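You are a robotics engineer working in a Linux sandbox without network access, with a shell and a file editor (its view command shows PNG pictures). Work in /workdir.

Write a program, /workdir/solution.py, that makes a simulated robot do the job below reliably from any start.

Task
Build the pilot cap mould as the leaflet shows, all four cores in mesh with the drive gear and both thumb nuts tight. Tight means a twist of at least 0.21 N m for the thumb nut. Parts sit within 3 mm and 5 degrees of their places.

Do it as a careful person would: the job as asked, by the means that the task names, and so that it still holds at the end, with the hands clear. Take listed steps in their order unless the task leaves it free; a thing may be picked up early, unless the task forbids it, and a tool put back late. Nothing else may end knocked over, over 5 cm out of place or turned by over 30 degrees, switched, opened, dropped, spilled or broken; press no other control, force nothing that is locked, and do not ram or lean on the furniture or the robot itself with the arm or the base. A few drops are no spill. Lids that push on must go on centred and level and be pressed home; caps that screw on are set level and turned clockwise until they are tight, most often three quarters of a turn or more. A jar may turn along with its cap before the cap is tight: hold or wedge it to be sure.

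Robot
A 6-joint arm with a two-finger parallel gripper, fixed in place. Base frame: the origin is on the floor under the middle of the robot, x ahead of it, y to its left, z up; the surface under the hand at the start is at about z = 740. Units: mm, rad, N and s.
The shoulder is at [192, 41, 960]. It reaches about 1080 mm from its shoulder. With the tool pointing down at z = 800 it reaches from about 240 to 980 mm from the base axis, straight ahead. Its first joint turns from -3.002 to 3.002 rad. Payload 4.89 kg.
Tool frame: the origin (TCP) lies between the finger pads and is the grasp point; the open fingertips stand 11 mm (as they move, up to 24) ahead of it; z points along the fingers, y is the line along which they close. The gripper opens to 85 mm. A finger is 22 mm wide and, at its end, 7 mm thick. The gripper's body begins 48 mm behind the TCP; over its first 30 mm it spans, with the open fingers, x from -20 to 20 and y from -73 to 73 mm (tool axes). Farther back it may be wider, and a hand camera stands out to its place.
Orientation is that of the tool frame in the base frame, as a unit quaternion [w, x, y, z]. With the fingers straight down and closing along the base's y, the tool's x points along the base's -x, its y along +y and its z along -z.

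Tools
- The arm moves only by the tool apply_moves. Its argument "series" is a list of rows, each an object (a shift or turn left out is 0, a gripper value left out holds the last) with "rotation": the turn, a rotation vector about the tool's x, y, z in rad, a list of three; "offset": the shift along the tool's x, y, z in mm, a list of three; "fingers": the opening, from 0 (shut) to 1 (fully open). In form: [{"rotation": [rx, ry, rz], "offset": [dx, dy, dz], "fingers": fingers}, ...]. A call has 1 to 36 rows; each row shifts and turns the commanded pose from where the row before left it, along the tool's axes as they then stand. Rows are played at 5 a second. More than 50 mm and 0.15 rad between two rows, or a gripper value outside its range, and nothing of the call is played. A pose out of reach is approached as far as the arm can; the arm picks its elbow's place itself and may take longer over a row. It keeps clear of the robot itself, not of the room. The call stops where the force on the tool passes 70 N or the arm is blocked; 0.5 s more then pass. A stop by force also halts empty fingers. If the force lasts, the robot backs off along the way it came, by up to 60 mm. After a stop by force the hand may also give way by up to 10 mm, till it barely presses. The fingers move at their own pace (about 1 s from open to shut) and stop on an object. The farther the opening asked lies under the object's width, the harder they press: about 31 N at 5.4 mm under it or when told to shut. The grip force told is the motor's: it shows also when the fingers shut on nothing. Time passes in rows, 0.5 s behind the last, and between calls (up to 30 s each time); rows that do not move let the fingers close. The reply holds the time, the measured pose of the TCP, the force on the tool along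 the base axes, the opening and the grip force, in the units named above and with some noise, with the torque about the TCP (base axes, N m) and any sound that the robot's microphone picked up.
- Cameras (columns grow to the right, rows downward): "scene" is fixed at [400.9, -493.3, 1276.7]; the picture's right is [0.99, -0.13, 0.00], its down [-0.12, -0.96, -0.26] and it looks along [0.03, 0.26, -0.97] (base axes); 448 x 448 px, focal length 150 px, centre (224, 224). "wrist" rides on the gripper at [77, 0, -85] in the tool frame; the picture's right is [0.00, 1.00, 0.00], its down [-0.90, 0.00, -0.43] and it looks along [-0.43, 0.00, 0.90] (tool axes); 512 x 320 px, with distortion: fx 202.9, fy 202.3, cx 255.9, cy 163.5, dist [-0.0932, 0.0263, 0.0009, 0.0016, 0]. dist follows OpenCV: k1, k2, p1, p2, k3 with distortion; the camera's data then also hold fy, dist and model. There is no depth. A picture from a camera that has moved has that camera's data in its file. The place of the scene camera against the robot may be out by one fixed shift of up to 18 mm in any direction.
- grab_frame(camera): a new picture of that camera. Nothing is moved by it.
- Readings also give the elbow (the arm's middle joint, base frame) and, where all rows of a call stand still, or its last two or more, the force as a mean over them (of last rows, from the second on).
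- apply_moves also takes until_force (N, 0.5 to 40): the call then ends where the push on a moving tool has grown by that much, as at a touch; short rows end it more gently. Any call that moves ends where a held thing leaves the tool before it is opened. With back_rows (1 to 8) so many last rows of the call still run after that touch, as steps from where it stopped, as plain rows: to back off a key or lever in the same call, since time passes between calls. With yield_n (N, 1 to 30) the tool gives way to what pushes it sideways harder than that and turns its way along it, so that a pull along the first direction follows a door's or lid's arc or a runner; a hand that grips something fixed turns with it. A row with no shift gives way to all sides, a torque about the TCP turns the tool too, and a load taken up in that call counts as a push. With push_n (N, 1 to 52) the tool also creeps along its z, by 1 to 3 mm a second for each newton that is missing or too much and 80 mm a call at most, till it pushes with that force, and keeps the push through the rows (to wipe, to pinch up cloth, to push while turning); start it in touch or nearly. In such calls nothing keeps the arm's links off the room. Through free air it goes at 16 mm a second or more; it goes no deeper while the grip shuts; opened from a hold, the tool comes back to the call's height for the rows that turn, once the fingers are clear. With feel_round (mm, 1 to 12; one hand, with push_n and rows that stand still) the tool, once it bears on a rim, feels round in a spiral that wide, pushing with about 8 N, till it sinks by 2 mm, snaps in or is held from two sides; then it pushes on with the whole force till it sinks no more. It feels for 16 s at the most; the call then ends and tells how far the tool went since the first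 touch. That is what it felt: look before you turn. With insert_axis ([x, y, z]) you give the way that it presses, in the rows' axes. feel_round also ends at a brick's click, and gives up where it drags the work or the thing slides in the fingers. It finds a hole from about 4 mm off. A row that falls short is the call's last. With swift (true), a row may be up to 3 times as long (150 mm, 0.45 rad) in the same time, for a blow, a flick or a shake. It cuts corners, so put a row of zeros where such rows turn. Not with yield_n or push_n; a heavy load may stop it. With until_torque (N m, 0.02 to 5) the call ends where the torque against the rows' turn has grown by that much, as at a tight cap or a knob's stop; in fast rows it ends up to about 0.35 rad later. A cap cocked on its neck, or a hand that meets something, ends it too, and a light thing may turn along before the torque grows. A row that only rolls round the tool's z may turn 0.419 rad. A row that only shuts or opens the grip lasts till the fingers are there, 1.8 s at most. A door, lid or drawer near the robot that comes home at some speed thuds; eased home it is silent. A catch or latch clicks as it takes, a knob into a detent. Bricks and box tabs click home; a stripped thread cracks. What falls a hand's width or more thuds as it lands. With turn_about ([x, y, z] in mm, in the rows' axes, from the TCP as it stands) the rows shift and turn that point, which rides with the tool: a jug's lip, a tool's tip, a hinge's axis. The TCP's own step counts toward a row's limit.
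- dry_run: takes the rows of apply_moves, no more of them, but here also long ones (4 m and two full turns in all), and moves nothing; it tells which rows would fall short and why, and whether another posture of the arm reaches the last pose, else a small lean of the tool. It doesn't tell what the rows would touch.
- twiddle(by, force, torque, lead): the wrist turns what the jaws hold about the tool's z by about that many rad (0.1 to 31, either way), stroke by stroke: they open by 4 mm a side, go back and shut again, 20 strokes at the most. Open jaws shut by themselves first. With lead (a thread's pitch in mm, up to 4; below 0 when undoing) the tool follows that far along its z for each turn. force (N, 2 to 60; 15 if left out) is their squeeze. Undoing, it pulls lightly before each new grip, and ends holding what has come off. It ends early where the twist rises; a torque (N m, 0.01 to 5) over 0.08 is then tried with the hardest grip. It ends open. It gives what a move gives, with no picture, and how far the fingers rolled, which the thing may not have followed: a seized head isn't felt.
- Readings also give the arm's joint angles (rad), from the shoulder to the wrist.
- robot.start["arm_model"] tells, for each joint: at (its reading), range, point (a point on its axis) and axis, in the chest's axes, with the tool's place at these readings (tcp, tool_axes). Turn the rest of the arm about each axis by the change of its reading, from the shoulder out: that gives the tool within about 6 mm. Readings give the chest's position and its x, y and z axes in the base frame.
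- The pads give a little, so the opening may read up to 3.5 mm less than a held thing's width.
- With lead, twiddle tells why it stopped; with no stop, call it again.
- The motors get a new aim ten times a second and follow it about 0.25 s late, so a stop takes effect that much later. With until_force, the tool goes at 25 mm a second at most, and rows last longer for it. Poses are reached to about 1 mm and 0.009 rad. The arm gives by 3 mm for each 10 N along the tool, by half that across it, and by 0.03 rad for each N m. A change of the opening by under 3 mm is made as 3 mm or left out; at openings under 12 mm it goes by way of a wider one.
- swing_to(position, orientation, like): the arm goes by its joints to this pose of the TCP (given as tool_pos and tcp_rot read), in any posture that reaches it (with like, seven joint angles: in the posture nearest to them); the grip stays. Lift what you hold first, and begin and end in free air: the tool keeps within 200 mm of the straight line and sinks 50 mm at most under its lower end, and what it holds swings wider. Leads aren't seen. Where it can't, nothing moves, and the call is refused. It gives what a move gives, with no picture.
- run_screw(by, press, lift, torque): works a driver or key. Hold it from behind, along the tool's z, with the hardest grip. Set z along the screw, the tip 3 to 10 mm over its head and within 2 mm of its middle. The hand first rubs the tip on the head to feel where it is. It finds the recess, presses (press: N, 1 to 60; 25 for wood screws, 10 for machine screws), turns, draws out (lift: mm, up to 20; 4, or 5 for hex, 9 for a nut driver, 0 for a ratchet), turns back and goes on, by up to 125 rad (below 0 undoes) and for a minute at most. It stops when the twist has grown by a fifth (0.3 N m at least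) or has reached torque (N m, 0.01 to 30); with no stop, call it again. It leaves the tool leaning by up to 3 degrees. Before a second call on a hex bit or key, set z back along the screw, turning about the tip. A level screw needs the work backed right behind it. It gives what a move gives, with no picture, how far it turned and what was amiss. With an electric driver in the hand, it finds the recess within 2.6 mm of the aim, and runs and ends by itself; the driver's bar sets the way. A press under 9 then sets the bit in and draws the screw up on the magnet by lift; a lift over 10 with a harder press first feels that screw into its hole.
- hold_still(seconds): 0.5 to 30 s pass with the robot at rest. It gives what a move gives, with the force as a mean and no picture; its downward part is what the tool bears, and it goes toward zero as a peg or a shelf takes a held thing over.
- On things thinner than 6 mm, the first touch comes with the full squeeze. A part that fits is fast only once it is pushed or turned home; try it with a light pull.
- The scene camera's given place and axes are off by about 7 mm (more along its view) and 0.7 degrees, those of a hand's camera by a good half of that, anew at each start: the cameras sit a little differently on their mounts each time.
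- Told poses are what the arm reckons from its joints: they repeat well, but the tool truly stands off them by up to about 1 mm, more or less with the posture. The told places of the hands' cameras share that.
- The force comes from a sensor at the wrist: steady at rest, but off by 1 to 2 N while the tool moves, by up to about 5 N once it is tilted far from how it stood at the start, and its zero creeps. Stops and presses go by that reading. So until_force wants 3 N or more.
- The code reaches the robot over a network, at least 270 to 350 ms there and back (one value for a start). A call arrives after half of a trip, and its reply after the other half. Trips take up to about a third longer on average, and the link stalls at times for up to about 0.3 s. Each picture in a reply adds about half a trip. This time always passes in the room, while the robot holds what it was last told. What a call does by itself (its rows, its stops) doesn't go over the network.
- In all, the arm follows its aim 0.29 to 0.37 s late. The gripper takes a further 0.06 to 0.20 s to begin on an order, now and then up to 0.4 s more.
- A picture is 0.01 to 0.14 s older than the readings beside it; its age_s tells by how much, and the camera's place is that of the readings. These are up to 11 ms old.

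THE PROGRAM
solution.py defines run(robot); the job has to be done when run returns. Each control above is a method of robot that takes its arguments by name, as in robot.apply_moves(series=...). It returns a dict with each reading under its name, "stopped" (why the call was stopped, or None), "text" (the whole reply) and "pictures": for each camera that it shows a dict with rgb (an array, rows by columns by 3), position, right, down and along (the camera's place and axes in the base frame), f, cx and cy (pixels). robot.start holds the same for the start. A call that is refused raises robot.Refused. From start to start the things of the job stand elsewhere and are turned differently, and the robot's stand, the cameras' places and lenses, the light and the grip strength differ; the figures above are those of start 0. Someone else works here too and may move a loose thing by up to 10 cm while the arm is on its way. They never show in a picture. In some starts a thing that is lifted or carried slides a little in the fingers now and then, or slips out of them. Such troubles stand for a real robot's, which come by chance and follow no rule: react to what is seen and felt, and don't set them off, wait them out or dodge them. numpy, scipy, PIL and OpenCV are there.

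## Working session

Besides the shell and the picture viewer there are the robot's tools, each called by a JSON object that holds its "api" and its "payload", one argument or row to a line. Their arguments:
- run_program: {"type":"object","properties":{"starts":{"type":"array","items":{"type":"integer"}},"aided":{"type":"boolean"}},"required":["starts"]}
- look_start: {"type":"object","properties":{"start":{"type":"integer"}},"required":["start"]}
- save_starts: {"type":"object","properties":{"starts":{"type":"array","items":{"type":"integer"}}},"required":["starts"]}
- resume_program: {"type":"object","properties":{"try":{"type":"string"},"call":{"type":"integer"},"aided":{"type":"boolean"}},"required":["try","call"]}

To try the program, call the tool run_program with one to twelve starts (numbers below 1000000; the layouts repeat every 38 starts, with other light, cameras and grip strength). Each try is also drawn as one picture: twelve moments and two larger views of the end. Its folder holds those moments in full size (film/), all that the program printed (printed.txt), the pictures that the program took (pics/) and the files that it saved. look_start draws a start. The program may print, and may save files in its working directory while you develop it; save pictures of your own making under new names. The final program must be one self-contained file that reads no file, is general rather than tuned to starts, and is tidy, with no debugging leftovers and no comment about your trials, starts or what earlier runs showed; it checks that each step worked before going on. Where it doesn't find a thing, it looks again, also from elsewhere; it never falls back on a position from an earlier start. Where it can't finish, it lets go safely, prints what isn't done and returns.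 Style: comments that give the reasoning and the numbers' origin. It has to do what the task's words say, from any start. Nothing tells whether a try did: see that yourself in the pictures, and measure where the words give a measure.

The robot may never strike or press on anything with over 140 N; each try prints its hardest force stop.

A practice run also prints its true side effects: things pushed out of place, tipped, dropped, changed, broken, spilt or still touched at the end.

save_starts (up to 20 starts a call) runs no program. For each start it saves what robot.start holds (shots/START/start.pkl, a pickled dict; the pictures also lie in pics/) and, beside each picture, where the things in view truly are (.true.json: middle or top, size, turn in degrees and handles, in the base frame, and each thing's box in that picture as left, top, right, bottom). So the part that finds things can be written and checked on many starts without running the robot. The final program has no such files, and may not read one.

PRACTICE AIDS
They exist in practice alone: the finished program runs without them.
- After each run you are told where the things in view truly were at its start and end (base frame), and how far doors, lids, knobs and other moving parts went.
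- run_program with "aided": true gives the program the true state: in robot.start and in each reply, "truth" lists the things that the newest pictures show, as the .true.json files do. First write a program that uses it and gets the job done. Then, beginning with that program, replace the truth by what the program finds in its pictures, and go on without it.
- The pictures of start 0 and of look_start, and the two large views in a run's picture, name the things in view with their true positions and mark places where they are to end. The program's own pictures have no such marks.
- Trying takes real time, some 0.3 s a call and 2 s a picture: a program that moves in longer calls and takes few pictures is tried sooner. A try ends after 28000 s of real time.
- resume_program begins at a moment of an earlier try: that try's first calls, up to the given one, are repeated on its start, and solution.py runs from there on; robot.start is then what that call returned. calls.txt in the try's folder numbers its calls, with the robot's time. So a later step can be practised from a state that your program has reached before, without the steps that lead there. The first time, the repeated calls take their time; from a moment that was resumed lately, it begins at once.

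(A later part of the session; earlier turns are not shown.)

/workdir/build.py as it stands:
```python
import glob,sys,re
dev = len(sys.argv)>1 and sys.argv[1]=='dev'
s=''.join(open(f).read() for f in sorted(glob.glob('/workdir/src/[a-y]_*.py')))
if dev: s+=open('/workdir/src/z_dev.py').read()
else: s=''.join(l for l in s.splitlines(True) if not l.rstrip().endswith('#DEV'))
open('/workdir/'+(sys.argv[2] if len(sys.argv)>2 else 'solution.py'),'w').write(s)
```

```bash
cd /workdir; cat src/f_job.py
```

```text
# ---------------------------------------------------------------- the job

# The leaflet's steps: the part, its places on the mould, the height of its seated foot over the
# table, and how far above that it first meets its hole, pin or stud (heights found by touch).
STEPS = [('bush', CORE_SEATS, 9, 19), ('gear', [(0, 0)], 37, 24), ('core', CORE_SEATS, 13, 24),
         ('pillar', PILLAR_SEATS, 8, 20), ('spacer', STUDS, 28, 56), ('plate', [(0, 0)], 66, 42),
         ('nut', STUDS, 75, 9)]
# Views that cover the table: distance from the first axis, height, and directions in degrees.  The
# outer ones pass beside and over the leaflet, which stands about 270 mm tall at the table's back.
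SURVEY = [(380, 1000, (-65, -40, -15, 10, 35)), (610, 1000, (28, 10, -8, -26, -44, -62)),
          (800, 1000, (-58, -46)), (770, 1110, (-46, -30, -14, 2, 16))]
# Where to try a part that stands on a rim, along and across the pads.  The chamfers catch about 1.5 mm.
PECKS = [(0, 0), (1.8, 0), (-1.8, 0), (0, 2), (0, -2), (3.5, 0), (-3.5, 0)]
HOME = 2.2                      # a part whose top is felt within this is home: 3 mm, less the arm's error
PITCH = 1.25                    # of the M8 studs
TIGHT = 0.25                    # N m: the 0.21 asked for, and twice the wrist sensor's noise
FIRM = 0.3                      # N m for a last stroke; a grip of only 20 N slips on the nut before that


class Stuck(Exception):
    """The job can't go on."""


class Job:
    def __init__(self, robot):
        self.robot, self.arm = robot, Arm(robot)
        self.camera_error, self.green, self.scene = np.zeros(6), None, None
        self.done = []

    # ------------------------------------------------------------ looking

    def picture(self):
        picture = self.robot.grab_frame(camera='wrist')['pictures']['wrist']
        view = View(picture, *self.arm.pose, self.arm.opening)
        record(view, self.arm.held)  #DEV
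        return view if self.green is None else view.develop(self.camera_error, self.green)

    def sweep(self, shift):
        """Pictures of the whole table.  A shift gives them from other places."""
        views = []
        for radius, height, directions in SURVEY:
            for direction in np.radians(directions) + shift / 400:
                place = at_height(SHOULDER + (radius - abs(shift)) * heading(direction), height)
                self.arm.move((place, attitude(direction)), opening=85)
                views.append(self.picture())
        return views

    def get_bearings(self):
        """Finds the mould, calibrates the camera on it, and finds all else."""
        for shift in (0, 45, -45):
            views = self.sweep(shift)
            seen = [mould for mould in map(spot_mould, views) if mould is not None]
            if len(seen) >= 2:
                break
        else:
            raise Stuck('the mould was not found')
        self.green = table_colour(views)
        mould = min(seen, key=lambda a: sum(apart(a.foot, b.foot) for b in seen))
        self.camera_error, mould, _ = calibrate([view.develop(np.zeros(6), self.green) for view in views], mould)
        log('rough', self.camera_error.round(1), mould.foot.round(1))  #DEV
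        self.scene = Scene(mould)
        self.scene.outline([view.develop(self.camera_error, self.green) for view in views])
        close = []
        for turn, height in ((0, 90), (1.3, 15), (2.6, 15), (0.6, 15), (-0.6, 15), (-1.3, 15), (-2.6, 15)):
            pose = (at_height(mould.foot, TRAVEL + height), attitude(polar(mould.foot)[1] + turn))
            if clearance([pose], 85, self.scene.things) > 10 and self.travel(pose):
                close.append(self.picture())
        self.camera_error, mould, holes = calibrate(views + close, mould)
        log('fine', self.camera_error.round(1), mould.foot.round(1), np.degrees(rotvec(mould.axes)).round(2), holes)  #DEV
        if holes < 20:
            raise Stuck("too few of the mould's holes were seen to calibrate the camera")
        self.scene = Scene(mould)
        self.take_stock([view.develop(self.camera_error, self.green) for view in views])

    def take_stock(self, views):
        self.scene.outline(views)
        self.scene.find_parts(views, self.scene.table)
        log('stock', *['\n   %s %s t%.0f %s' % (t.kind, t.middle.round(), np.degrees(t.tilt), off(t)) for t in self.scene.things])  #DEV

    def survey(self, shift=0):
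        radius, height, directions = SURVEY[0]
        first = np.radians(directions[0])
        self.travel((at_height(SHOULDER + radius * heading(first), height), attitude(first)), 85)
        self.take_stock(self.sweep(shift))

    def look_at(self, point, radius=130, count=2):
        """Brings the scene round a point up to date."""
        views = []
        for pose in viewpoints(point, self.arm.aim, self.scene.things, count):
            if self.travel(pose, 85):
                views.append(self.picture())
        if not views or not self.scene.update(views, point, radius):
            self.survey()

    def inspect(self, part):
        """Looks at a part from near by.  Returns it as it now is, or None if it has gone."""
        log('inspect', part.kind, part.middle.round())  #DEV
        self.look_at(part.middle, 130, 2 if part.tilt < 0.01 and part.kind not in ('core', 'plate') else 3)
        return next((t for t in self.scene.loose(part.kind) if t is part), None)

    # ------------------------------------------------------------ moving

    def travel(self, goal, opening=None):
        arm = self.arm
        way = route(arm.aim, goal, max(opening or 0, arm.opening), self.scene.things, arm.held)
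        log('   no route' if way is None else '   route %d' % len(way))  #DEV
        return way is not None and arm.play(way, opening)

    def rise(self):
        """Back to travelling height from wherever the hand is."""
        way = way_up(self.arm.aim, self.arm.opening, self.arm.held, straight=70)
        if way is None:
            self.arm.shift(40 * UP - 30 * heading(polar(self.arm.aim[0])[1]), step=15)
        else:
            self.arm.move(*way, step=25)

    def lower(self, depth, force, step=2.0):
        """Goes down till the hand or its load meets something; tells whether it did.

        A stop takes effect a row and a half late, and the arm gives 0.3 mm a newton: the peak is
        higher than the force asked for by about 5 N for each mm of the step.
        """
        return not self.arm.shift(-depth * UP, step=step, still=0, until_force=force)

    def let_go(self):
        self.arm.held = None
        self.arm.fingers(self.arm.width + 10)

    # ------------------------------------------------------------ taking and putting down

    def reach_for(self, part, grasp):
        """Brings the open fingers round a part; tells whether they got there."""
        arm, (low, high) = self.arm, grasp.way
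        log('pick', part.kind, 'cost', round(grasp.cost), 'w', grasp.width, grasp.opening, 'swing', np.degrees(np.arccos(np.clip(-grasp.pose[1][:, 2] @ part.axis, -1, 1))).round(), 'tilt', round(np.degrees(part.tilt)), off(part))  #DEV
        if not self.travel(high, grasp.opening):
            return False
        arm.move(low, step=20, until_force=15)
        # A last look, since the part may have been moved while the arm was on its way.
        sight = self.scene.sight([self.picture()], part, 15)
        seen, area = sight.slide(part, 2.0), sight.area(part)
        log('   last look', (seen.foot - part.foot).round(1), round(sight.support(part), 2), round(sight.support(seen), 2), round(area), off(seen))  #DEV
        elsewhere = apart(seen.foot, part.foot) > 3.5 and sight.gain(seen) > sight.gain(part) + 0.15 * area
        gone = area > 150 and (elsewhere or sight.support(seen) + self.scene.camouflage(seen) < 0) and not self.scene.on_mould(part)
        if not gone and arm.move(grasp.pose, step=5, until_force=12):
            return True
        if not gone:
            log('   blocked')  #DEV
            self.scene.refuted.append(replace(part))
        arm.move(low, high, step=20)
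        return False

    def pick(self, part, grasp):
        """Takes a part and lifts it to travelling height; tells whether that worked."""
        arm, (low, high) = self.arm, grasp.way
        if not self.reach_for(part, grasp):
            return False
        arm.fingers(0)
        if not grasp.width - 4 < arm.opening < grasp.width + 2:     # the pads give by up to 3.5 mm
            log('   missed')  #DEV
            self.scene.refuted.append(replace(part))
            arm.fingers(max(grasp.opening, arm.opening + 8))
            arm.move(low, high, step=20)
            return False
        held = in_hand(part, arm.pose)
        if part.kind != 'plate':                        # the pads centre a part and set it square
            held = held.moved(turn=rotvec(turn_onto(held.axis, unit(held.axis * (1, 0, 1)))))
        arm.held, arm.width = held.moved((0, -held.middle[1], 0)), grasp.width
        self.scene.things.remove(part)
        self.scene.refuted.clear()
        self.picture()  #DEV
        arm.move(low, step=10, still=0)
        arm.move(high, step=25)
        inject_drop(self)  #DEV
        return True

    def put_down(self):
        """Sets the held part on a free spot: upright if the hand can, else so that it can be stood up next."""
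        arm, scene = self.arm, self.scene
        for pose, (low, high), tilt in plan_put_down(arm.held, arm.width, scene, arm.load.middle):
            if self.travel(high):
                log('put down', arm.held.kind, pose[0].round(), tilt)  #DEV
                self.picture()  #DEV
                arm.move(low, shifted(pose, 22 * UP), step=20, until_force=15)
                self.lower(30, 4)
                scene.things.append(arm.load.tilted(tilt).resting())
                self.let_go()
                arm.shift(45 * UP, step=12, still=0)
                self.rise()
                return
        raise Stuck(f'no place was found to put a {arm.held.kind} down')

    def plan(self, part, *without):
        return plan_grasp(part, self.arm.aim, self.scene.others(part, *without))

    def move_aside(self, part):
        part = self.inspect(part)
        grasp = None if part is None else self.plan(part)
        if grasp is not None and self.pick(part, grasp):
            self.put_down()
            self.look_at(part.middle, max(part.reach + 40, 130), 3)     # it may have hidden something

    def make_room(self, part):
        """Takes away a neighbour that keeps the hand from a part."""
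        near = sorted((t for t in self.scene.loose() if t is not part and t.distance(part.middle) < 130),
                      key=lambda t: t.distance(part.middle))
        movable = [t for t in near if self.plan(t) is not None]
        log('make room', part.kind, [t.kind for t in near], [t.kind for t in movable])  #DEV
        if movable:
            self.move_aside(next((t for t in movable if self.plan(part, t) is not None), movable[0]))

    def search(self, kind):
        """Looks for a part that isn't known: all over, from other places, and under the plate."""
        log('search', kind)  #DEV
        scene = self.scene
        for shift in (0, 45, None, -45):
            if shift is not None:
                self.survey(shift)
            elif scene.loose('plate'):
                self.move_aside(scene.loose('plate')[0])
            for other in scene.loose():                 # from afar it may have been taken for another kind
                suspect = scene.lacking(other.kind) < 0 or (shift == -45 and kind in LOOK_ALIKES.get(other.kind, ()))
                if suspect and other in scene.things and not scene.loose(kind):
                    self.inspect(other)
            if scene.loose(kind):
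                return
        raise Stuck(f'no loose {kind} was found')

    def fetch(self, kind):
        """One try to get a part of that kind into the hand, held so that it can be built in."""
        if not self.scene.loose(kind):
            self.search(kind)

        def effort(thing):
            grasp = self.plan(thing)
            return (1e4 if grasp is None else grasp.cost) + thing.distance(self.scene.mould.foot) / 30

        part = self.inspect(min(self.scene.loose(kind), key=effort))
        if part is None:
            return False
        grasp = self.plan(part)
        if grasp is None:
            self.make_room(part)
            return False
        if not self.pick(part, grasp):
            return False
        # Only a part taken from straight above, standing on a flat top, lies true enough in the fingers.
        if kind == 'plate' or (part.tilt < 0.01 and grasp.pose[1][2, 2] < -0.999):
            return True
        self.put_down()
        return False

    # ------------------------------------------------------------ building in

    def measure_plate(self):
        """Finds how the plate hangs: its round knob leaves that open."""
        view, plate = self.picture(), self.arm.load
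        sight = Sight([view], plate.middle, plate.reach + 20, self.scene.things, self.scene.table, 30000)
        fitted = sight.float(sight.float(plate, 2.5, 0.04), 1.0, 0.012)
        log('   plate in hand', (fitted.middle - plate.middle).round(1), np.degrees(rotvec(fitted.axes @ plate.axes.T)).round(2), round(sight.support(fitted), 2), off(fitted))  #DEV
        if sight.support(fitted) > 0.5:
            self.arm.held = in_hand(fitted, self.arm.pose)

    def bring_over(self, seat, entry):
        """Carries the held part to just above where it enters; tells whether the hand fits there."""
        arm = self.arm
        spins = (0, np.pi) if seat.kind == 'plate' else ALL_ROUND
        for measured in (False, True):
            plan = plan_release(arm.held, arm.width, seat, self.scene.things, spins)
            if plan is None or not self.travel(shifted(plan[0], UP * max(plan[1][1][0][2] - plan[0][0][2], entry + 14))):
                return False
            if seat.kind != 'plate' or measured:
                break
            self.measure_plate()
        self.picture()  #DEV
        arm.move(shifted(plan[0], UP * (entry + 14)), step=20, until_force=12)
        return True

    def insert(self, seat, entry):
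        """Lowers the held part into its seat; tells whether it is deep enough to be let go.

        A hard landing on a rim would tip the part in the fingers, so it enters slowly.  On a
        chamfer the hand lets itself be led; from a flat rim it lifts off and tries beside it.
        """
        arm, above = self.arm, self.arm.aim
        along = unit(at_height(above[1][:, 0], 0))      # the pads fix a part across, so it is less sure this way

        def height():
            return arm.load.foot[2] - seat.foot[2]

        self.lower(height() - entry - 2.5, 4, 1.2)
        for x, y in PECKS:
            arm.move((at_height(above[0] + x * along + y * np.cross(UP, along), arm.aim[0][2]), above[1]), still=0)
            touched, turns = self.lower(height() - entry + 5, 3.5, 0.5), 0
            for _ in range(12):
                if not touched:
                    self.lower(height() + 4, 6)
                before = height()
                log('   lowered', seat.kind, (x, y), round(before, 1), ((arm.load.foot - seat.foot) @ above[1])[:2].round(1))  #DEV
                if before < 1.5:
                    return True
                if seat.kind == 'core' and 7 < before < 15 and turns < 5:
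                    # Its teeth stand on the drive gear's: lift it off and turn it by a quarter of a tooth.
                    arm.shift(3 * UP)
                    arm.move((arm.aim[0], rot(np.pi / 28 * UP) @ arm.aim[1]))
                    touched, turns = False, turns + 1
                    continue
                arm.play([], still=9, push_n=7 if before > entry - 4 else 14, yield_n=1.5, insert_axis=(-UP @ arm.aim[1]).tolist())
                log('   pushed', round(height(), 1), ((arm.load.foot - seat.foot) @ above[1])[:2].round(1), (arm.reply['force'] @ above[1]).round(1))  #DEV
                if height() > before - 0.6:
                    break
                touched = height() > entry - 5
            if height() < entry - 5:                    # it is in the hole, so another place won't help
                return height() < 6                     # it may have slid down in the fingers by a few mm
            arm.shift((entry + 2.5 - height()) * UP, still=0)
        return False

    def screw_on(self, seat):
        """Runs the held nut down its stud; tells whether the twist has reached TIGHT."""
        arm = self.arm
        self.lower(arm.load.foot[2] - seat.foot[2], 5)
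        log('   nut touches', (arm.load.foot - seat.foot).round(1))  #DEV
        if arm.load.foot[2] - seat.foot[2] < 4:         # its thread meets the stud's 7.5 mm up, unless it is upside down
            return False
        arm.held = None
        # 7.5 mm of thread take 38 rad.  Fingers that roll on after that are slipping, so less is asked of them.
        for torque in (TIGHT,) * 3 + (TIGHT - 0.015,) * 2 + (TIGHT - 0.03,) * 3:
            stopped = arm.take(self.robot.twiddle(by=16, force=20, torque=torque, lead=PITCH))['stopped']
            log('   twiddle', arm.reply.get('fingers rolled'), stopped)  #DEV
            if stopped:
                break
        if 'torque asked' not in (stopped or ''):
            return False
        arm.take(self.robot.twiddle(by=0.3, force=20, torque=FIRM, lead=PITCH))
        log('   firm', arm.reply.get('fingers rolled'), arm.reply['stopped'])  #DEV
        return True

    def unscrew(self, nut, grasp):
        """Takes a nut off its stud again; tells whether it came off."""
        arm = self.arm
        if not self.reach_for(nut, grasp):
            return False
        for _ in range(4):
            reply = arm.take(self.robot.twiddle(by=-16, force=20, torque=2 * FIRM, lead=-PITCH))
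            log('   undo', reply.get('fingers rolled'), reply['stopped'])  #DEV
            if arm.opening < grasp.width + 2:           # the jaws stay shut on what has come off
                arm.held, arm.width = in_hand(nut, grasp.pose), grasp.width
                self.scene.things.remove(nut)
                break
        self.rise()
        return arm.held is not None

    def feel_top(self, seat):
        """Presses on the part in a seat with the fingertips: how much too high does it stand?"""
        arm, top = self.arm, seat.span()[1]
        opening = 14 if seat.kind in ('gear', 'spacer', 'nut') else 0      # a pin or stud passes between the fingers
        yaw, tips = yaw_and_lean(arm.aim[1])[0], tips_ahead(opening)
        poses = [(at_height(seat.foot, top + tips), attitude(yaw + turn)) for turn in ALL_ROUND[::3]]
        pose = max(poses, key=lambda pose: min(clearance([pose], opening, self.scene.things), 1.5))
        if not self.travel((at_height(seat.foot, max(arm.aim[0][2], TRAVEL + tips)), pose[1]), opening):
            raise Stuck(f'the hand could not get over a {seat.kind} to check it')
        if not self.lower(arm.aim[0][2] - pose[0][2] - 8, 6, 3.0):
            self.lower(14, 6, 1.0)
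        height = arm.pose[0][2] - pose[0][2]
        log('seated', seat.kind, abs(height) < HOME, round(height, 1), arm.reply['force'], off(seat))  #DEV
        self.rise()
        return height

    def check(self, seat, fast=True):
        """Tells whether a part that was let go over its seat is home; if it isn't, takes it out."""
        height = self.feel_top(seat)
        if fast and abs(height) < HOME:
            return True
        part = replace(seat, foot=seat.foot + height * UP, fixed=False)
        grasp = self.plan(part) if height > -HOME else None         # else it has fallen beside its seat
        log('EVENT take_out', seat.kind, height)  #DEV
        self.scene.things.append(part)
        if grasp is not None and (self.unscrew if part.kind == 'nut' else self.pick)(part, grasp):
            self.put_down()
        else:
            self.scene.things.remove(part)
            self.find_fallen(part)
        return False

    def find_fallen(self, part):
        """Looks under the place where a part was last, and if need be all over."""
        known = len(self.scene.loose(part.kind))
        if part.kind != 'plate':
            self.look_at(at_height(part.middle, self.scene.floor_under(part.middle) + 15), 200, 3)
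        if len(self.scene.loose(part.kind)) <= known:
            self.survey()

    def build_in(self, seat, entry):
        """One try to fill a seat."""
        strays = [t for t in self.scene.loose() if self.scene.on_mould(t)]
        if strays:
            self.move_aside(strays[0])
        if not self.fetch(seat.kind):
            return False
        fast = True
        if self.bring_over(seat, entry):
            if seat.kind == 'nut':
                fast = self.screw_on(seat)
            elif self.insert(seat, entry):
                self.let_go()
        self.rise()
        if self.arm.held is None:
            return self.check(seat, fast)
        self.put_down()
        return False

    def recover(self, seat):
        """Finds the part that has slipped out of the fingers; tells whether it fell into its seat."""
        lost, self.arm.held = self.arm.load, None
        log('DROPPED', lost.kind, lost.middle.round(), self.arm.reply['stopped'])  #DEV
        self.rise()
        if lost.kind == seat.kind and apart(lost.foot, seat.foot) < 8:
            return self.check(seat, seat.kind != 'nut')
        self.find_fallen(lost)
        return False

    def fill(self, seat, entry):
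        """Tries till a seat is filled.  Standing a fallen part up takes up to three tries of its own."""
        dropped = False
        for _ in range(24):
            try:
                if self.recover(seat) if dropped else self.build_in(seat, entry):
                    return
                dropped = False
            except Dropped:
                dropped = True
        raise Stuck(f'a {seat.kind} could not be built in')

    def build(self):
        self.get_bearings()
        mould = self.scene.mould
        for kind, places, height, entry in STEPS:
            for x, y in places:
                seat = Thing(kind, mould.point((x, y, height)), mould.axes, fixed=True)
                was = self.scene.loose('plate')[:1] if kind == 'plate' else []
                self.fill(seat, entry)
                self.scene.things.append(seat)
                self.done.append(kind)
                for plate in was:                       # a nut may have lain under it
                    self.look_at(plate.middle, plate.reach + 40, 3)

    def leave(self):
        """Lets go of what is held, as low as can be, and lifts the hand clear."""
        if self.arm.held is not None:
            try:
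                self.put_down()
            except (Stuck, Dropped):
                self.arm.held = None
                self.lower(250, 5)
                self.let_go()
        self.rise()
        self.arm.shift(60 * UP - 40 * heading(polar(self.arm.aim[0])[1]))


def run(robot):
    job = Job(robot)
    try:
        job.build()
        print('The mould is built and both thumb nuts are tight.')
    except (Stuck, robot.Refused) as trouble:
        left = [f'{count - job.done.count(kind)} {kind}' for kind, count in PARTS.items() if job.done.count(kind) < count]
        print(f'Stopped: {trouble}. Not built in: {", ".join(left)}.')
    finally:
        job.leave()
```

```bash
cd /workdir; cat src/z_dev.py; python3 build.py dev; diff <(cat src_019/*.py) <(cat src/*.py) && echo same; cat brief.py
```

```text
import pickle as _pickle, sys as _sys, time as _time, traceback as _tb
_LOG = open('log.txt', 'w') if __name__ != 'sol' else _sys.stdout
VERBOSE = [True]
_TRUTH, _META, _LAST = [], [], {}
_KIND = {'bronze bush': 'bush', 'geared core': 'core', 'drive gear': 'gear', 'guide pillar': 'pillar', 'black spacer': 'spacer', 'stripper plate': 'plate', 'thumb nut': 'nut', 'core holder': 'holder', 'plate rest': 'rest', 'leaflet': 'leaflet'}
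np.set_printoptions(suppress=True, linewidth=200)
def log(*a):
    if VERBOSE[0]:
        print(*a, file=_LOG, flush=True)
def off(thing):
    for truth in _TRUTH[::-1][:25]:
        L = [t for t in truth if _KIND.get(t['name']) == thing.kind and norm(np.array(t['centre']) - thing.middle) < 25]
        if L:
            t = min(L, key=lambda t: norm(np.array(t['centre']) - thing.middle))
            return 'ERR %s t%d' % ((thing.middle - t['centre']).round(1), t['tilt'])
    return 'ERR none' if _TRUTH else ''
def record(view, held):
    _META.append(dict(tcp=view.tcp, axes=view.tool_axes, opening=view.opening, truth=_LAST.get('truth'), call=_LAST['call'],
                      held=None if held is None else (held.kind, held.foot, held.axes), error=_LAST['job'].camera_error, green=_LAST['job'].green,
                      things=[] if _LAST['job'].scene is None else [(t.kind, t.foot, t.axes, t.fixed) for t in _LAST['job'].scene.things]))
    log('   pic', len(_META) - 1, 'call', _LAST['call'], '' if held is None else 'held ' + off(carried(held, (view.tcp, view.tool_axes))))
_DEV = dict(drop=0.0, jam=False, count={})
def inject_drop(job):
    arm = job.arm; kind = arm.held.kind; rng = np.random.default_rng(int(abs(arm.pose[0][0]) * 1000 + arm.reply['t'] * 10))
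    if _DEV['count'].get(kind, 0) < 1 + (kind in ('nut', 'pillar')) and sum(_DEV['count'].values()) < 6 and rng.random() < _DEV['drop'] * (1 if PARTS[kind] < 4 else 0.4):
        _DEV['count'][kind] = _DEV['count'].get(kind, 0) + 1
        yaw, lean = yaw_and_lean(arm.aim[1]); lean = rng.uniform(0.0, 0.5) * (kind != 'plate') * heading(rng.uniform(0, 6.3))[:2]
        goal = (arm.aim[0] - rng.uniform(0, 60) * heading(polar(arm.aim[0])[1]) - UP * rng.uniform(0, 40) * 0, attitude(yaw, lean))
        if arm_joints(goal) is not None: arm.move(goal)
        log('INJECT', kind); arm.play([], opening=arm.width + 15, still=2); arm.reply['stopped'] = 'dev'
        raise Dropped
class _Proxy:
    def __init__(s, robot): s._r = robot; _LAST['call'] = 0
    def __getattr__(s, name):
        f = getattr(s._r, name)
        if name in ('start', 'Refused'): return f
        def call(**kw):
            r = f(**kw); _LAST['call'] += 1
            if r.get('truth'): _TRUTH.append(r['truth']); _LAST['truth'] = r['truth']
            known = ('t', 'tool_pos', 'tcp_rot', 'force', 'mean force', 'ft_torque', 'opening', 'grasp_force', 'joint angles', 'elbow', 'chest position', 'chest axes', "joints allow a turn about the tool's z of", 'fingers rolled', 'strokes', 'stopped')
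            odd = [l for l in r['text'].split('\n') if l.split(':')[0] not in known and not l.startswith('stopped')]
            if odd and name != 'grab_frame': log('   NOTE', odd)
            return r
        return call
_run, _init = run, Job.__init__
def _init2(self, robot): _init(self, robot); _LAST['job'] = self
Job.__init__ = _init2
def run(robot):
    t0 = _time.process_time()
    try: _run(_Proxy(robot))
    except Exception: log(_tb.format_exc()); print(_tb.format_exc()[-600:])
    finally:
        log('cpu', round(_time.process_time() - t0))
        _pickle.dump(dict(meta=_META, table=None if _LAST['job'].scene is None else np.packbits(_LAST['job'].scene.table)), open('meta.pkl', 'wb'))
same
import sys,re
# one compact line of events per run
for run in sys.argv[1:]:
    out=[]
    for l in open(f'/workdir/runs/{run}/log.txt'):
        w=l.split()
        if l.startswith('pick'): out.append('P'+w[1][:2]+('' if w[w.index('swing')+1]=='0.0' else '/'+w[w.index('swing')+1][:-2]))
        elif l.startswith('inspect'): out.append('i')
        elif l.startswith('seated'): out.append('✓' if w[2]=='True' else '✗')
        elif l.startswith('put down'): out.append('put')
        elif l.startswith('   pushed'): out.append('~')
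        elif l.startswith('   lowered') and '(0, 0)' not in l: out.append('k')
        elif l.startswith('   missed'): out.append('MISS')
        elif l.startswith('   blocked'): out.append('BLOCK')
        elif 'CHANGED' in l: out.append('CH')
        elif l.startswith('   no route'): out.append('NOROUTE')
        elif l.startswith('   NOTE'): out.append('NOTE')
        elif l.startswith(('DROPPED','search','make room','Traceback','SLID','EVENT')): out.append(('inj' if w[-1]=='dev' else w[0])+(':'+w[1] if len(w)>1 else ''))
        elif l.startswith('cpu'): out.append(l.strip())
    print(run,' '.join(out).replace('i P','P').replace(' ✓','✓').replace(' ~','~').replace(' NOTE','').replace('015_start',''))
```

{"api": "run_program", "payload": {
  "starts": [39,42,43,45,46,47,48,52,53,54,55,57],
  "aided": true
}}

```text
start 39: the program ran to its end; ended at 1477 s after 497 calls; force stops 0; side effects: none; picture: runs/020_start39/film.png
truly, at the start (base frame, mm): bronze bush middle [744.0, -220.0, 754.0], turned 25.0 degrees; geared core middle [569.0, -69.0, 780.0], turned -101.0 degrees; bronze bush middle [537.0, 155.0, 754.0], turned 158.0 degrees; geared core middle [501.0, 3.0, 780.0], turned -169.0 degrees; bronze bush middle [533.0, -135.0, 754.0], turned 9.0 degrees; geared core middle [514.0, 68.0, 780.0], turned -8.0 degrees; bronze bush middle [430.0, 121.0, 754.0], turned 78.0 degrees; geared core middle [817.0, 191.0, 780.0], turned -121.0 degrees; drive gear middle [450.0, -222.0, 753.0], turned -107.0 degrees; guide pillar middle [662.0, -2.0, 796.0], turned -97.0 degrees; black spacer middle [540.0, -662.0, 759.0], turned 164.0 degrees; guide pillar middle [725.0, -10.0, 796.0], turned -97.0 degrees; black spacer middle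 [491.0, -307.0, 759.0], turned -177.0 degrees; stripper plate middle [706.0, -474.0, 776.0], turned -100.0 degrees; thumb nut middle [523.0, -244.0, 748.0], turned -33.0 degrees; thumb nut middle [452.0, -506.0, 748.0], turned -75.0 degrees
truly, at the end (base frame, mm): geared core middle [645.0, -219.0, 793.0], turned -96.0 degrees; geared core middle [645.0, -280.0, 793.0], turned -163.0 degrees; geared core middle [585.0, -220.0, 793.0], turned -11.0 degrees; geared core middle [585.0, -280.0, 793.0], turned -131.0 degrees; guide pillar middle [663.0, -168.0, 798.0], turned -129.0 degrees; guide pillar middle [567.0, -332.0, 798.0], turned -147.0 degrees; black spacer middle [615.0, -168.0, 787.0], turned -86.0 degrees; stripper plate middle [615.0, -250.0, 824.0], turned 90.0 degrees; thumb nut middle [615.0, -168.0, 823.0], turned -95.0 degrees; thumb nut middle [615.0, -332.0, 823.0], turned -90.0 degrees; plate rest middle [729.0, -578.0, 749.0], turned -89.0 degrees; leaflet middle [965.0, -149.0, 873.0], turned -77.0 degrees; core holder middle [701.0, 53.0, 754.0], turned -97.0 degrees
The mould is built and both thumb nuts are tight.

start 42: the program ran to its end; ended at 1601 s after 518 calls; force stops 0; side effects: none; picture: runs/020_start42/film.png
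truly, at the start (base frame, mm): bronze bush middle [561.0, 161.0, 754.0], turned -128.0 degrees; geared core middle [735.0, 168.0, 780.0], turned 89.0 degrees; bronze bush middle [785.0, 20.0, 754.0], turned 81.0 degrees; geared core middle [373.0, -34.0, 780.0], turned 121.0 degrees; bronze bush middle [726.0, -247.0, 754.0], turned 44.0 degrees; geared core middle [419.0, -254.0, 780.0], turned 30.0 degrees; bronze bush middle [431.0, -320.0, 754.0], turned 102.0 degrees; geared core middle [700.0, -311.0, 780.0], turned 68.0 degrees; drive gear middle [551.0, -754.0, 753.0], turned 41.0 degrees; guide pillar middle [595.0, -92.0, 796.0], turned -102.0 degrees; black spacer middle [338.0, -478.0, 759.0], turned 9.0 degrees; guide pillar middle [658.0, -106.0, 796.0], turned -102.0 degrees; black spacer middle [511.0, -639.0, 759.0], turned 115.0 degrees; stripper plate middle [733.0, -693.0, 774.0], turned -112.0 degrees; thumb nut middle [488.0, -483.0, 748.0], turned 151.0 degrees; thumb nut middle [700.0, -375.0, 748.0], turned 42.0 degrees
truly, at the end (base frame, mm): geared core middle [535.0, -269.0, 793.0], turned 86.0 degrees; geared core middle [535.0, -330.0, 793.0], turned -163.0 degrees; geared core middle [596.0, -330.0, 793.0], turned -93.0 degrees; geared core middle [595.0, -269.0, 793.0], turned -77.0 degrees; guide pillar middle [613.0, -218.0, 798.0], turned -122.0 degrees; guide pillar middle [517.0, -381.0, 798.0], turned -62.0 degrees; stripper plate middle [565.0, -299.0, 824.0], turned 90.0 degrees; thumb nut middle [565.0, -382.0, 823.0], turned 130.0 degrees; thumb nut middle [565.0, -218.0, 823.0], turned 10.0 degrees; plate rest middle [738.0, -611.0, 749.0], turned -97.0 degrees; leaflet middle [907.0, -281.0, 873.0], turned -102.0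 degrees
The mould is built and both thumb nuts are tight.

start 43: the program ran to its end; ended at 1632 s after 537 calls; force stops 0; side effects: none; picture: runs/020_start43/film.png
truly, at the start (base frame, mm): bronze bush middle [678.0, 132.0, 754.0], turned -98.0 degrees; geared core middle [724.0, -102.0, 780.0], turned -112.0 degrees; bronze bush middle [683.0, 55.0, 754.0], turned 102.0 degrees; geared core middle [765.0, -290.0, 780.0], turned 172.0 degrees; bronze bush middle [439.0, 85.0, 754.0], turned -113.0 degrees; geared core middle [867.0, 5.0, 780.0], turned 74.0 degrees; bronze bush middle [408.0, -295.0, 754.0], turned 107.0 degrees; geared core middle [414.0, -104.0, 780.0], turned 101.0 degrees; drive gear middle [344.0, -637.0, 753.0], turned 45.0 degrees; guide pillar middle [537.0, -18.0, 796.0], turned -93.0 degrees; black spacer middle [481.0, -381.0, 759.0], turned 136.0 degrees; guide pillar middle [601.0, -22.0, 796.0], turned -93.0 degrees; black spacer middle [695.0, -492.0, 759.0], turned 161.0 degrees; stripper plate middle [643.0, -647.0, 773.0], turned 124.0 degrees; thumb nut middle [699.0, -438.0, 748.0], turned -81.0 degrees; thumb nut middle [631.0, -492.0, 748.0], turned 132.0 degrees
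truly, at the end (base frame, mm): geared core middle [535.0, -269.0, 793.0], turned -103.0 degrees; geared core middle [596.0, -269.0, 793.0], turned -71.0 degrees; geared core middle [535.0, -330.0, 793.0], turned -43.0 degrees; geared core middle [595.0, -330.0, 793.0], turned -159.0 degrees; guide pillar middle [517.0, -382.0, 798.0], turned -143.0 degrees; guide pillar middle [613.0, -217.0, 798.0], turned -123.0 degrees; stripper plate middle [565.0, -299.0, 824.0], turned 90.0 degrees; thumb nut middle [565.0, -218.0, 823.0], turned -115.0 degrees; thumb nut middle [565.0, -382.0, 823.0], turned 91.0 degrees; plate rest middle [746.0, -615.0, 749.0], turned -99.0 degrees; leaflet middle [916.0, -304.0, 873.0], turned -91.0 degrees; core holder middle [573.0, 40.0, 754.0], turned -93.0 degrees
The mould is built and both thumb nuts are tight.

start 45: the program ran to its end; ended at 1547 s after 497 calls; force stops 0; side effects: none; picture: runs/020_start45/film.png
truly, at the start (base frame, mm): bronze bush middle [565.0, -23.0, 754.0], turned 11.0 degrees; geared core middle [725.0, -240.0, 780.0], turned 49.0 degrees; bronze bush middle [385.0, -236.0, 754.0], turned -86.0 degrees; geared core middle [516.0, -168.0, 780.0], turned -132.0 degrees; bronze bush middle [537.0, 116.0, 754.0], turned 108.0 degrees; geared core middle [813.0, -95.0, 780.0], turned 42.0 degrees; bronze bush middle [668.0, -348.0, 754.0], turned 120.0 degrees; geared core middle [742.0, -379.0, 780.0], turned -130.0 degrees; drive gear middle [399.0, -306.0, 753.0], turned 95.0 degrees; guide pillar middle [658.0, -97.0, 796.0], turned -87.0 degrees; black spacer middle [677.0, -439.0, 759.0], turned -132.0 degrees; guide pillar middle [722.0, -94.0, 796.0], turned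 -87.0 degrees; black spacer middle [426.0, -400.0, 759.0], turned -40.0 degrees; stripper plate middle [616.0, -821.0, 769.0], turned -71.0 degrees; thumb nut middle [679.0, -521.0, 748.0], turned 95.0 degrees; thumb nut middle [761.0, -483.0, 748.0], turned 176.0 degrees
truly, at the end (base frame, mm): geared core middle [535.0, -320.0, 793.0], turned 60.0 degrees; geared core middle [596.0, -380.0, 793.0], turned -35.0 degrees; geared core middle [535.0, -380.0, 793.0], turned -129.0 degrees; geared core middle [596.0, -320.0, 793.0], turned -2.0 degrees; guide pillar middle [613.0, -268.0, 798.0], turned -117.0 degrees; guide pillar middle [517.0, -432.0, 798.0], turned -137.0 degrees; stripper plate middle [565.0, -351.0, 824.0], turned 90.0 degrees; thumb nut middle [565.0, -268.0, 823.0], turned 68.0 degrees; thumb nut middle [565.0, -432.0, 823.0], turned 5.0 degrees; plate rest middle [655.0, -668.0, 749.0], turned -73.0 degrees; leaflet middle [904.0, -354.0, 873.0], turned -87.0 degrees; core holder middle [687.0, -36.0, 754.0], turned -87.0 degrees
The mould is built and both thumb nuts are tight.

start 46: the program ran to its end; ended at 1985 s after 692 calls; force stops 0; side effects: none; picture: runs/020_start46/film.png
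truly, at the start (base frame, mm): bronze bush middle [419.0, -158.0, 754.0], turned -50.0 degrees; geared core middle [497.0, -216.0, 780.0], turned -33.0 degrees; bronze bush middle [686.0, 10.0, 754.0], turned -98.0 degrees; geared core middle [755.0, -348.0, 780.0], turned 82.0 degrees; bronze bush middle [520.0, -135.0, 754.0], turned 163.0 degrees; geared core middle [363.0, -38.0, 780.0], turned 168.0 degrees; bronze bush middle [662.0, -404.0, 754.0], turned -37.0 degrees; geared core middle [764.0, -276.0, 780.0], turned 84.0 degrees; drive gear middle [746.0, -429.0, 753.0], turned 149.0 degrees; guide pillar middle [615.0, -190.0, 796.0], turned -95.0 degrees; black spacer middle [586.0, -575.0, 759.0], turned -131.0 degrees; guide pillar middle [679.0, -196.0, 796.0], turned -95.0 degrees; black spacer middle [457.0, -845.0, 759.0], turned 155.0 degrees; stripper plate middle [623.0, -799.0, 773.0], turned 121.0 degrees; thumb nut middle [442.0, -364.0, 748.0], turned -5.0 degrees; thumb nut middle [711.0, -510.0, 748.0], turned 129.0 degrees
truly, at the end (base frame, mm): geared core middle [595.0, -370.0, 793.0], turned 46.0 degrees; geared core middle [595.0, -430.0, 793.0], turned -173.0 degrees; geared core middle [534.0, -430.0, 793.0], turned -115.0 degrees; geared core middle [535.0, -370.0, 793.0], turned -175.0 degrees; guide pillar middle [517.0, -482.0, 798.0], turned 73.0 degrees; guide pillar middle [613.0, -318.0, 798.0], turned -116.0 degrees; stripper plate middle [565.0, -400.0, 824.0], turned -90.0 degrees; thumb nut middle [565.0, -318.0, 823.0], turned -53.0 degrees; thumb nut middle [565.0, -482.0, 823.0], turned 34.0 degrees; plate rest middle [669.0, -713.0, 749.0], turned -114.0 degrees; core holder middle [653.0, -133.0, 754.0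], turned -95.0 degrees; leaflet middle [917.0, -339.0, 873.0], turned -87.0 degrees
The mould is built and both thumb nuts are tight.

start 47: the program ran to its end; ended at 1918 s after 616 calls; force stops 0; side effects: none; picture: runs/020_start47/film.png
truly, at the start (base frame, mm): bronze bush middle [636.0, 189.0, 754.0], turned 70.0 degrees; geared core middle [491.0, 142.0, 780.0], turned 4.0 degrees; bronze bush middle [563.0, -153.0, 754.0], turned -103.0 degrees; geared core middle [418.0, -127.0, 780.0], turned -110.0 degrees; bronze bush middle [961.0, -43.0, 754.0], turned -108.0 degrees; geared core middle [709.0, -65.0, 758.0], turned -6.0 degrees; bronze bush middle [900.0, -6.0, 754.0], turned 171.0 degrees; geared core middle [643.0, -108.0, 780.0], turned -178.0 degrees; drive gear middle [572.0, -521.0, 753.0], turned -26.0 degrees; guide pillar middle [763.0, -35.0, 796.0], turned -87.0 degrees; black spacer middle [496.0, -610.0, 759.0], turned -176.0 degrees; guide pillar middle [827.0, -32.0, 796.0], turned -87.0 degrees; black spacer middle [568.0, -680.0, 759.0], turned -48.0 degrees; stripper plate middle [799.0, -699.0, 774.0], turned 147.0 degrees; thumb nut middle [646.0, -601.0, 748.0], turned -119.0 degrees; thumb nut middle [685.0, -518.0, 748.0], turned -73.0 degrees
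truly, at the end (base frame, mm): geared core middle [635.0, -269.0, 793.0], turned -16.0 degrees; geared core middle [695.0, -330.0, 793.0], turned 6.0 degrees; geared core middle [635.0, -330.0, 793.0], turned 171.0 degrees; geared core middle [696.0, -270.0, 793.0], turned -161.0 degrees; guide pillar middle [713.0, -218.0, 798.0], turned -118.0 degrees; guide pillar middle [617.0, -382.0, 798.0], turned -175.0 degrees; stripper plate middle [665.0, -299.0, 824.0], turned -90.0 degrees; thumb nut middle [665.0, -382.0, 823.0], turned -12.0 degrees; thumb nut middle [665.0, -218.0, 823.0], turned -86.0 degrees; leaflet middle [921.0, -310.0, 873.0], turned -81.0 degrees; plate rest middle [776.0, -653.0, 749.0], turned -118.0 degrees
The mould is built and both thumb nuts are tight.

start 48: the program ran to its end; ended at 1504 s after 502 calls; force stops 0; side effects: none; picture: runs/020_start48/film.png
truly, at the start (base frame, mm): bronze bush middle [839.0, -105.0, 754.0], turned -66.0 degrees; geared core middle [701.0, 190.0, 783.0], turned 37.0 degrees; bronze bush middle [621.0, 218.0, 754.0], turned -45.0 degrees; geared core middle [895.0, 252.0, 780.0], turned -66.0 degrees; bronze bush middle [474.0, -146.0, 754.0], turned 118.0 degrees; geared core middle [451.0, 95.0, 780.0], turned -76.0 degrees; bronze bush middle [526.0, 233.0, 754.0], turned 128.0 degrees; geared core middle [642.0, 45.0, 780.0], turned 105.0 degrees; drive gear middle [782.0, -337.0, 753.0], turned 134.0 degrees; guide pillar middle [733.0, 25.0, 796.0], turned -90.0 degrees; black spacer middle [652.0, -497.0, 759.0], turned -64.0 degrees; guide pillar middle [797.0, 25.0, 796.0], turned -90.0 degrees; black spacer middle [687.0, -399.0, 759.0], turned 102.0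 degrees; stripper plate middle [587.0, -652.0, 758.0], turned 64.0 degrees; thumb nut middle [562.0, -522.0, 748.0], turned -173.0 degrees; thumb nut middle [654.0, -551.0, 748.0], turned -145.0 degrees
truly, at the end (base frame, mm): geared core middle [634.0, -169.0, 793.0], turned -176.0 degrees; geared core middle [635.0, -230.0, 793.0], turned 120.0 degrees; geared core middle [695.0, -230.0, 793.0], turned -119.0 degrees; geared core middle [695.0, -169.0, 793.0], turned 102.0 degrees; guide pillar middle [713.0, -118.0, 798.0], turned -110.0 degrees; guide pillar middle [617.0, -282.0, 798.0], turned -50.0 degrees; stripper plate middle [664.0, -200.0, 824.0], turned -90.0 degrees; thumb nut middle [665.0, -118.0, 823.0], turned -170.0 degrees; thumb nut middle [665.0, -282.0, 823.0], turned -172.0 degrees; plate rest middle [805.0, -500.0, 749.0], turned -90.0 degrees; leaflet middle [1016.0, -167.0, 873.0], turned -89.0 degrees; core holder middle [765.0, 85.0, 754.0], turned -90.0 degrees
The mould is built and both thumb nuts are tight.

start 52: the program ran to its end; ended at 1649 s after 564 calls; force stops 0; side effects: none; picture: runs/020_start52/film.png
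truly, at the start (base frame, mm): bronze bush middle [587.0, -46.0, 754.0], turned -76.0 degrees; geared core middle [525.0, -15.0, 780.0], turned 40.0 degrees; bronze bush middle [631.0, 121.0, 754.0], turned -30.0 degrees; geared core middle [745.0, -308.0, 780.0], turned 17.0 degrees; bronze bush middle [427.0, -343.0, 754.0], turned -115.0 degrees; geared core middle [755.0, -234.0, 780.0], turned 116.0 degrees; bronze bush middle [747.0, 108.0, 754.0], turned 97.0 degrees; geared core middle [898.0, -156.0, 759.0], turned -79.0 degrees; drive gear middle [456.0, -634.0, 753.0], turned 113.0 degrees; guide pillar middle [689.0, -137.0, 796.0], turned -86.0 degrees; black spacer middle [744.0, -440.0, 759.0], turned 58.0 degrees; guide pillar middle [753.0, -132.0, 796.0], turned -86.0 degrees; black spacer middle [546.0, -535.0, 759.0], turned -164.0 degrees; stripper plate middle [680.0, -747.0, 773.0], turned -149.0 degrees; thumb nut middle [734.0, -547.0, 748.0], turned -179.0 degrees; thumb nut middle [429.0, -498.0, 748.0], turned 69.0 degrees
truly, at the end (base frame, mm): geared core middle [645.0, -380.0, 793.0], turned 40.0 degrees; geared core middle [584.0, -380.0, 793.0], turned -26.0 degrees; geared core middle [645.0, -319.0, 793.0], turned 135.0 degrees; geared core middle [584.0, -320.0, 793.0], turned -5.0 degrees; guide pillar middle [663.0, -268.0, 798.0], turned -116.0 degrees; guide pillar middle [567.0, -432.0, 798.0], turned -126.0 degrees; stripper plate middle [614.0, -350.0, 824.0], turned 90.0 degrees; thumb nut middle [615.0, -268.0, 823.0], turned 100.0 degrees; thumb nut middle [615.0, -432.0, 823.0], turned 122.0 degrees; plate rest middle [628.0, -675.0, 749.0], turned -69.0 degrees; leaflet middle [966.0, -454.0, 873.0], turned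 -87.0 degrees; core holder middle [716.0, -75.0, 754.0], turned -86.0 degrees
The mould is built and both thumb nuts are tight.

start 53: the program ran to its end; ended at 1608 s after 525 calls; force stops 0; side effects: none; picture: runs/020_start53/film.png
truly, at the start (base frame, mm): bronze bush middle [479.0, -224.0, 754.0], turned -150.0 degrees; geared core middle [642.0, 186.0, 758.0], turned 2.0 degrees; bronze bush middle [885.0, -83.0, 754.0], turned -117.0 degrees; geared core middle [739.0, -196.0, 780.0], turned -41.0 degrees; bronze bush middle [824.0, 26.0, 754.0], turned -85.0 degrees; geared core middle [363.0, -113.0, 780.0], turned -71.0 degrees; bronze bush middle [535.0, -84.0, 754.0], turned 156.0 degrees; geared core middle [548.0, 6.0, 780.0], turned 66.0 degrees; drive gear middle [604.0, -479.0, 753.0], turned 176.0 degrees; guide pillar middle [656.0, -73.0, 796.0], turned -92.0 degrees; black spacer middle [391.0, -614.0, 759.0], turned -147.0 degrees; guide pillar middle [720.0, -76.0, 796.0], turned -92.0 degrees; black spacer middle [481.0, -633.0, 759.0], turned 76.0 degrees; stripper plate middle [696.0, -737.0, 774.0], turned 56.0 degrees; thumb nut middle [458.0, -355.0, 748.0], turned 95.0 degrees; thumb nut middle [521.0, -472.0, 748.0], turned -28.0 degrees
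truly, at the end (base frame, mm): geared core middle [585.0, -330.0, 793.0], turned 136.0 degrees; geared core middle [645.0, -269.0, 793.0], turned 64.0 degrees; geared core middle [584.0, -269.0, 793.0], turned -84.0 degrees; geared core middle [645.0, -330.0, 793.0], turned 73.0 degrees; guide pillar middle [663.0, -218.0, 798.0], turned -32.0 degrees; black spacer middle [615.0, -218.0, 787.0], turned 143.0 degrees; guide pillar middle [567.0, -382.0, 798.0], turned -52.0 degrees; stripper plate middle [614.0, -299.0, 824.0], turned -90.0 degrees; thumb nut middle [615.0, -218.0, 823.0], turned 78.0 degrees; thumb nut middle [615.0, -382.0, 823.0], turned -57.0 degrees; plate rest middle [676.0, -642.0, 749.0], turned -111.0 degrees; leaflet middle [938.0, -411.0, 873.0], turned -86.0 degrees; core holder middle [690.0, -14.0, 754.0], turned -92.0 degrees
The mould is built and both thumb nuts are tight.

start 54: the program ran to its end; ended at 1544 s after 489 calls; force stops 0; side effects: none; picture: runs/020_start54/film.png
truly, at the start (base frame, mm): bronze bush middle [412.0, -186.0, 754.0], turned 140.0 degrees; geared core middle [488.0, 189.0, 780.0], turned 146.0 degrees; bronze bush middle [741.0, -172.0, 754.0], turned 26.0 degrees; geared core middle [666.0, -234.0, 780.0], turned 154.0 degrees; bronze bush middle [723.0, 186.0, 754.0], turned -104.0 degrees; geared core middle [558.0, 172.0, 780.0], turned -44.0 degrees; bronze bush middle [744.0, -333.0, 754.0], turned 176.0 degrees; geared core middle [526.0, -9.0, 780.0], turned -168.0 degrees; drive gear middle [412.0, -317.0, 753.0], turned -51.0 degrees; guide pillar middle [633.0, -25.0, 796.0], turned -90.0 degrees; black spacer middle [411.0, -402.0, 759.0], turned -177.0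 degrees; guide pillar middle [697.0, -25.0, 796.0], turned -90.0 degrees; black spacer middle [485.0, -591.0, 759.0], turned 116.0 degrees; stripper plate middle [652.0, -659.0, 775.0], turned 80.0 degrees; thumb nut middle [542.0, -572.0, 748.0], turned -86.0 degrees; thumb nut middle [696.0, -413.0, 748.0], turned 125.0 degrees
truly, at the end (base frame, mm): geared core middle [535.0, -280.0, 793.0], turned 36.0 degrees; geared core middle [596.0, -220.0, 793.0], turned -96.0 degrees; geared core middle [535.0, -219.0, 793.0], turned -61.0 degrees; geared core middle [595.0, -280.0, 793.0], turned -161.0 degrees; guide pillar middle [613.0, -168.0, 798.0], turned -120.0 degrees; guide pillar middle [517.0, -332.0, 798.0], turned -140.0 degrees; stripper plate middle [565.0, -250.0, 824.0], turned 90.0 degrees; thumb nut middle [565.0, -332.0, 823.0], turned -36.0 degrees; thumb nut middle [565.0, -168.0, 823.0], turned 96.0 degrees; plate rest middle [714.0, -586.0, 749.0], turned -91.0 degrees; leaflet middle [909.0, -276.0, 873.0], turned -84.0 degrees; core holder middle [665.0, 35.0, 754.0], turned -90.0 degrees
The mould is built and both thumb nuts are tight.

start 55: the program ran to its end; ended at 1850 s after 616 calls; force stops 0; side effects: none; picture: runs/020_start55/film.png
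truly, at the start (base frame, mm): bronze bush middle [523.0, 118.0, 754.0], turned 133.0 degrees; geared core middle [615.0, -79.0, 780.0], turned -134.0 degrees; bronze bush middle [460.0, -109.0, 754.0], turned 172.0 degrees; geared core middle [483.0, -285.0, 780.0], turned 123.0 degrees; bronze bush middle [800.0, -362.0, 754.0], turned 167.0 degrees; geared core middle [780.0, -342.0, 759.0], turned -121.0 degrees; bronze bush middle [696.0, 111.0, 754.0], turned -56.0 degrees; geared core middle [783.0, -239.0, 780.0], turned 164.0 degrees; drive gear middle [759.0, -449.0, 753.0], turned 72.0 degrees; guide pillar middle [695.0, -110.0, 796.0], turned -97.0 degrees; black spacer middle [422.0, -603.0, 759.0], turned 9.0 degrees; guide pillar middle [758.0, -118.0, 796.0], turned -97.0 degrees; black spacer middle [592.0, -843.0, 759.0], turned 109.0 degrees; stripper plate middle [683.0, -645.0, 776.0], turned 135.0 degrees; thumb nut middle [469.0, -361.0, 748.0], turned -174.0 degrees; core holder middle [734.0, -55.0, 754.0], turned -97.0 degrees
truly, at the end (base frame, mm): geared core middle [645.0, -380.0, 793.0], turned -110.0 degrees; geared core middle [645.0, -320.0, 793.0], turned -120.0 degrees; geared core middle [584.0, -380.0, 793.0], turned -153.0 degrees; geared core middle [584.0, -320.0, 793.0], turned 101.0 degrees; guide pillar middle [663.0, -268.0, 798.0], turned -123.0 degrees; guide pillar middle [567.0, -432.0, 798.0], turned -137.0 degrees; stripper plate middle [615.0, -351.0, 824.0], turned 90.0 degrees; thumb nut middle [615.0, -432.0, 823.0], turned 157.0 degrees; thumb nut middle [615.0, -268.0, 823.0], turned -118.0 degrees; leaflet middle [938.0, -332.0, 873.0], turned -85.0 degrees; plate rest middle [789.0, -655.0, 749.0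], turned -92.0 degrees; core holder middle [734.0, -55.0, 754.0], turned -97.0 degrees
The mould is built and both thumb nuts are tight.

start 57: the program ran to its end; ended at 1631 s after 513 calls; force stops 0; side effects: none; picture: runs/020_start57/film.png
truly, at the start (base frame, mm): bronze bush middle [565.0, -103.0, 754.0], turned 57.0 degrees; geared core middle [683.0, 130.0, 780.0], turned 161.0 degrees; bronze bush middle [849.0, -176.0, 754.0], turned 159.0 degrees; geared core middle [729.0, -125.0, 780.0], turned 5.0 degrees; bronze bush middle [639.0, -113.0, 754.0], turned 96.0 degrees; geared core middle [487.0, -1.0, 780.0], turned 127.0 degrees; bronze bush middle [579.0, -179.0, 754.0], turned 25.0 degrees; geared core middle [589.0, 161.0, 780.0], turned 160.0 degrees; drive gear middle [596.0, -394.0, 753.0], turned 81.0 degrees; guide pillar middle [823.0, -75.0, 796.0], turned -83.0 degrees; black spacer middle [696.0, -652.0, 759.0], turned -159.0 degrees; guide pillar middle [886.0, -68.0, 796.0], turned -83.0 degrees; black spacer middle [549.0, -490.0, 759.0], turned 130.0 degrees; stripper plate middle [874.0, -639.0, 776.0], turned 153.0 degrees; thumb nut middle [611.0, -582.0, 748.0], turned 48.0 degrees; thumb nut middle [802.0, -722.0, 748.0], turned 30.0 degrees
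truly, at the end (base frame, mm): geared core middle [685.0, -269.0, 793.0], turned 78.0 degrees; geared core middle [745.0, -269.0, 793.0], turned 11.0 degrees; geared core middle [745.0, -330.0, 793.0], turned 98.0 degrees; geared core middle [685.0, -330.0, 793.0], turned 140.0 degrees; guide pillar middle [763.0, -218.0, 798.0], turned -104.0 degrees; guide pillar middle [667.0, -382.0, 798.0], turned -44.0 degrees; stripper plate middle [716.0, -299.0, 824.0], turned -90.0 degrees; thumb nut middle [715.0, -218.0, 823.0], turned 44.0 degrees; thumb nut middle [715.0, -382.0, 823.0], turned -63.0 degrees; plate rest middle [900.0, -602.0, 749.0], turned -85.0 degrees; leaflet middle [1077.0, -278.0, 873.0], turned -101.0 degrees; core holder middle [848.0, -12.0, 754.0], turned -83.0 degrees
The mould is built and both thumb nuts are tight.
```

```bash
cd /workdir; python3 brief.py $(cd runs; ls -d 020_*) | sed 's/P[a-z][a-z]~*✓ //g'; grep -h "firm\|twiddle" runs/020_*/log.txt | cut -c1-120 | sed 's/[0-9.]\+/N/g' | sort | uniq -c
```

```text
020_start39 Pbu MISS i cpu 76
020_start42 Pco/11 put Psp Ppl/20~✓ cpu 94
020_start43 Pbu i search:spacer cpu 138
020_start45 Psp DROPPED:spacer Ppl/29✓ cpu 114
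020_start46 Pbu MISS i Pbu DROPPED:bush Pco DROPPED:core Pco/11 put Ppi DROPPED:pillar ✗ EVENT:take_out CH Ppi/74 put Psp/11 put Ppl/20✓ Pnu DROPPED:nut Pnu/57 put Pnu/46 put cpu 164
020_start47 Pbu DROPPED:bush i CH i NOROUTE Pbu/20 put Pge DROPPED:gear Pco/86 put Pco/52 put Ppl/29~~✓ cpu 209
020_start48 Pco put cpu 78
020_start52 Pco DROPPED:core Pco/86 put Pco/86 put Pco DROPPED:core Ppl/29✓ cpu 106
020_start53 Pbu~ k~ k✓ Pco/52 put Psp i Ppl/20✓ cpu 122
020_start54 Ppl/11✓ Pnu i cpu 105
020_start55 Pbu~~ k~ k~ k~ k~ k~ k~ put Pbu/29 put Pco/74 put Pco/52 put Psp/20 put cpu 128
020_start57 Pbu i Ppl/37~✓ Pnu/37 put cpu 160
      5    firm N None
     19    firm N the twist at the wrist rose to the torque asked for
     48    twiddle N None
     24    twiddle N the twist at the wrist rose to the torque asked for
```

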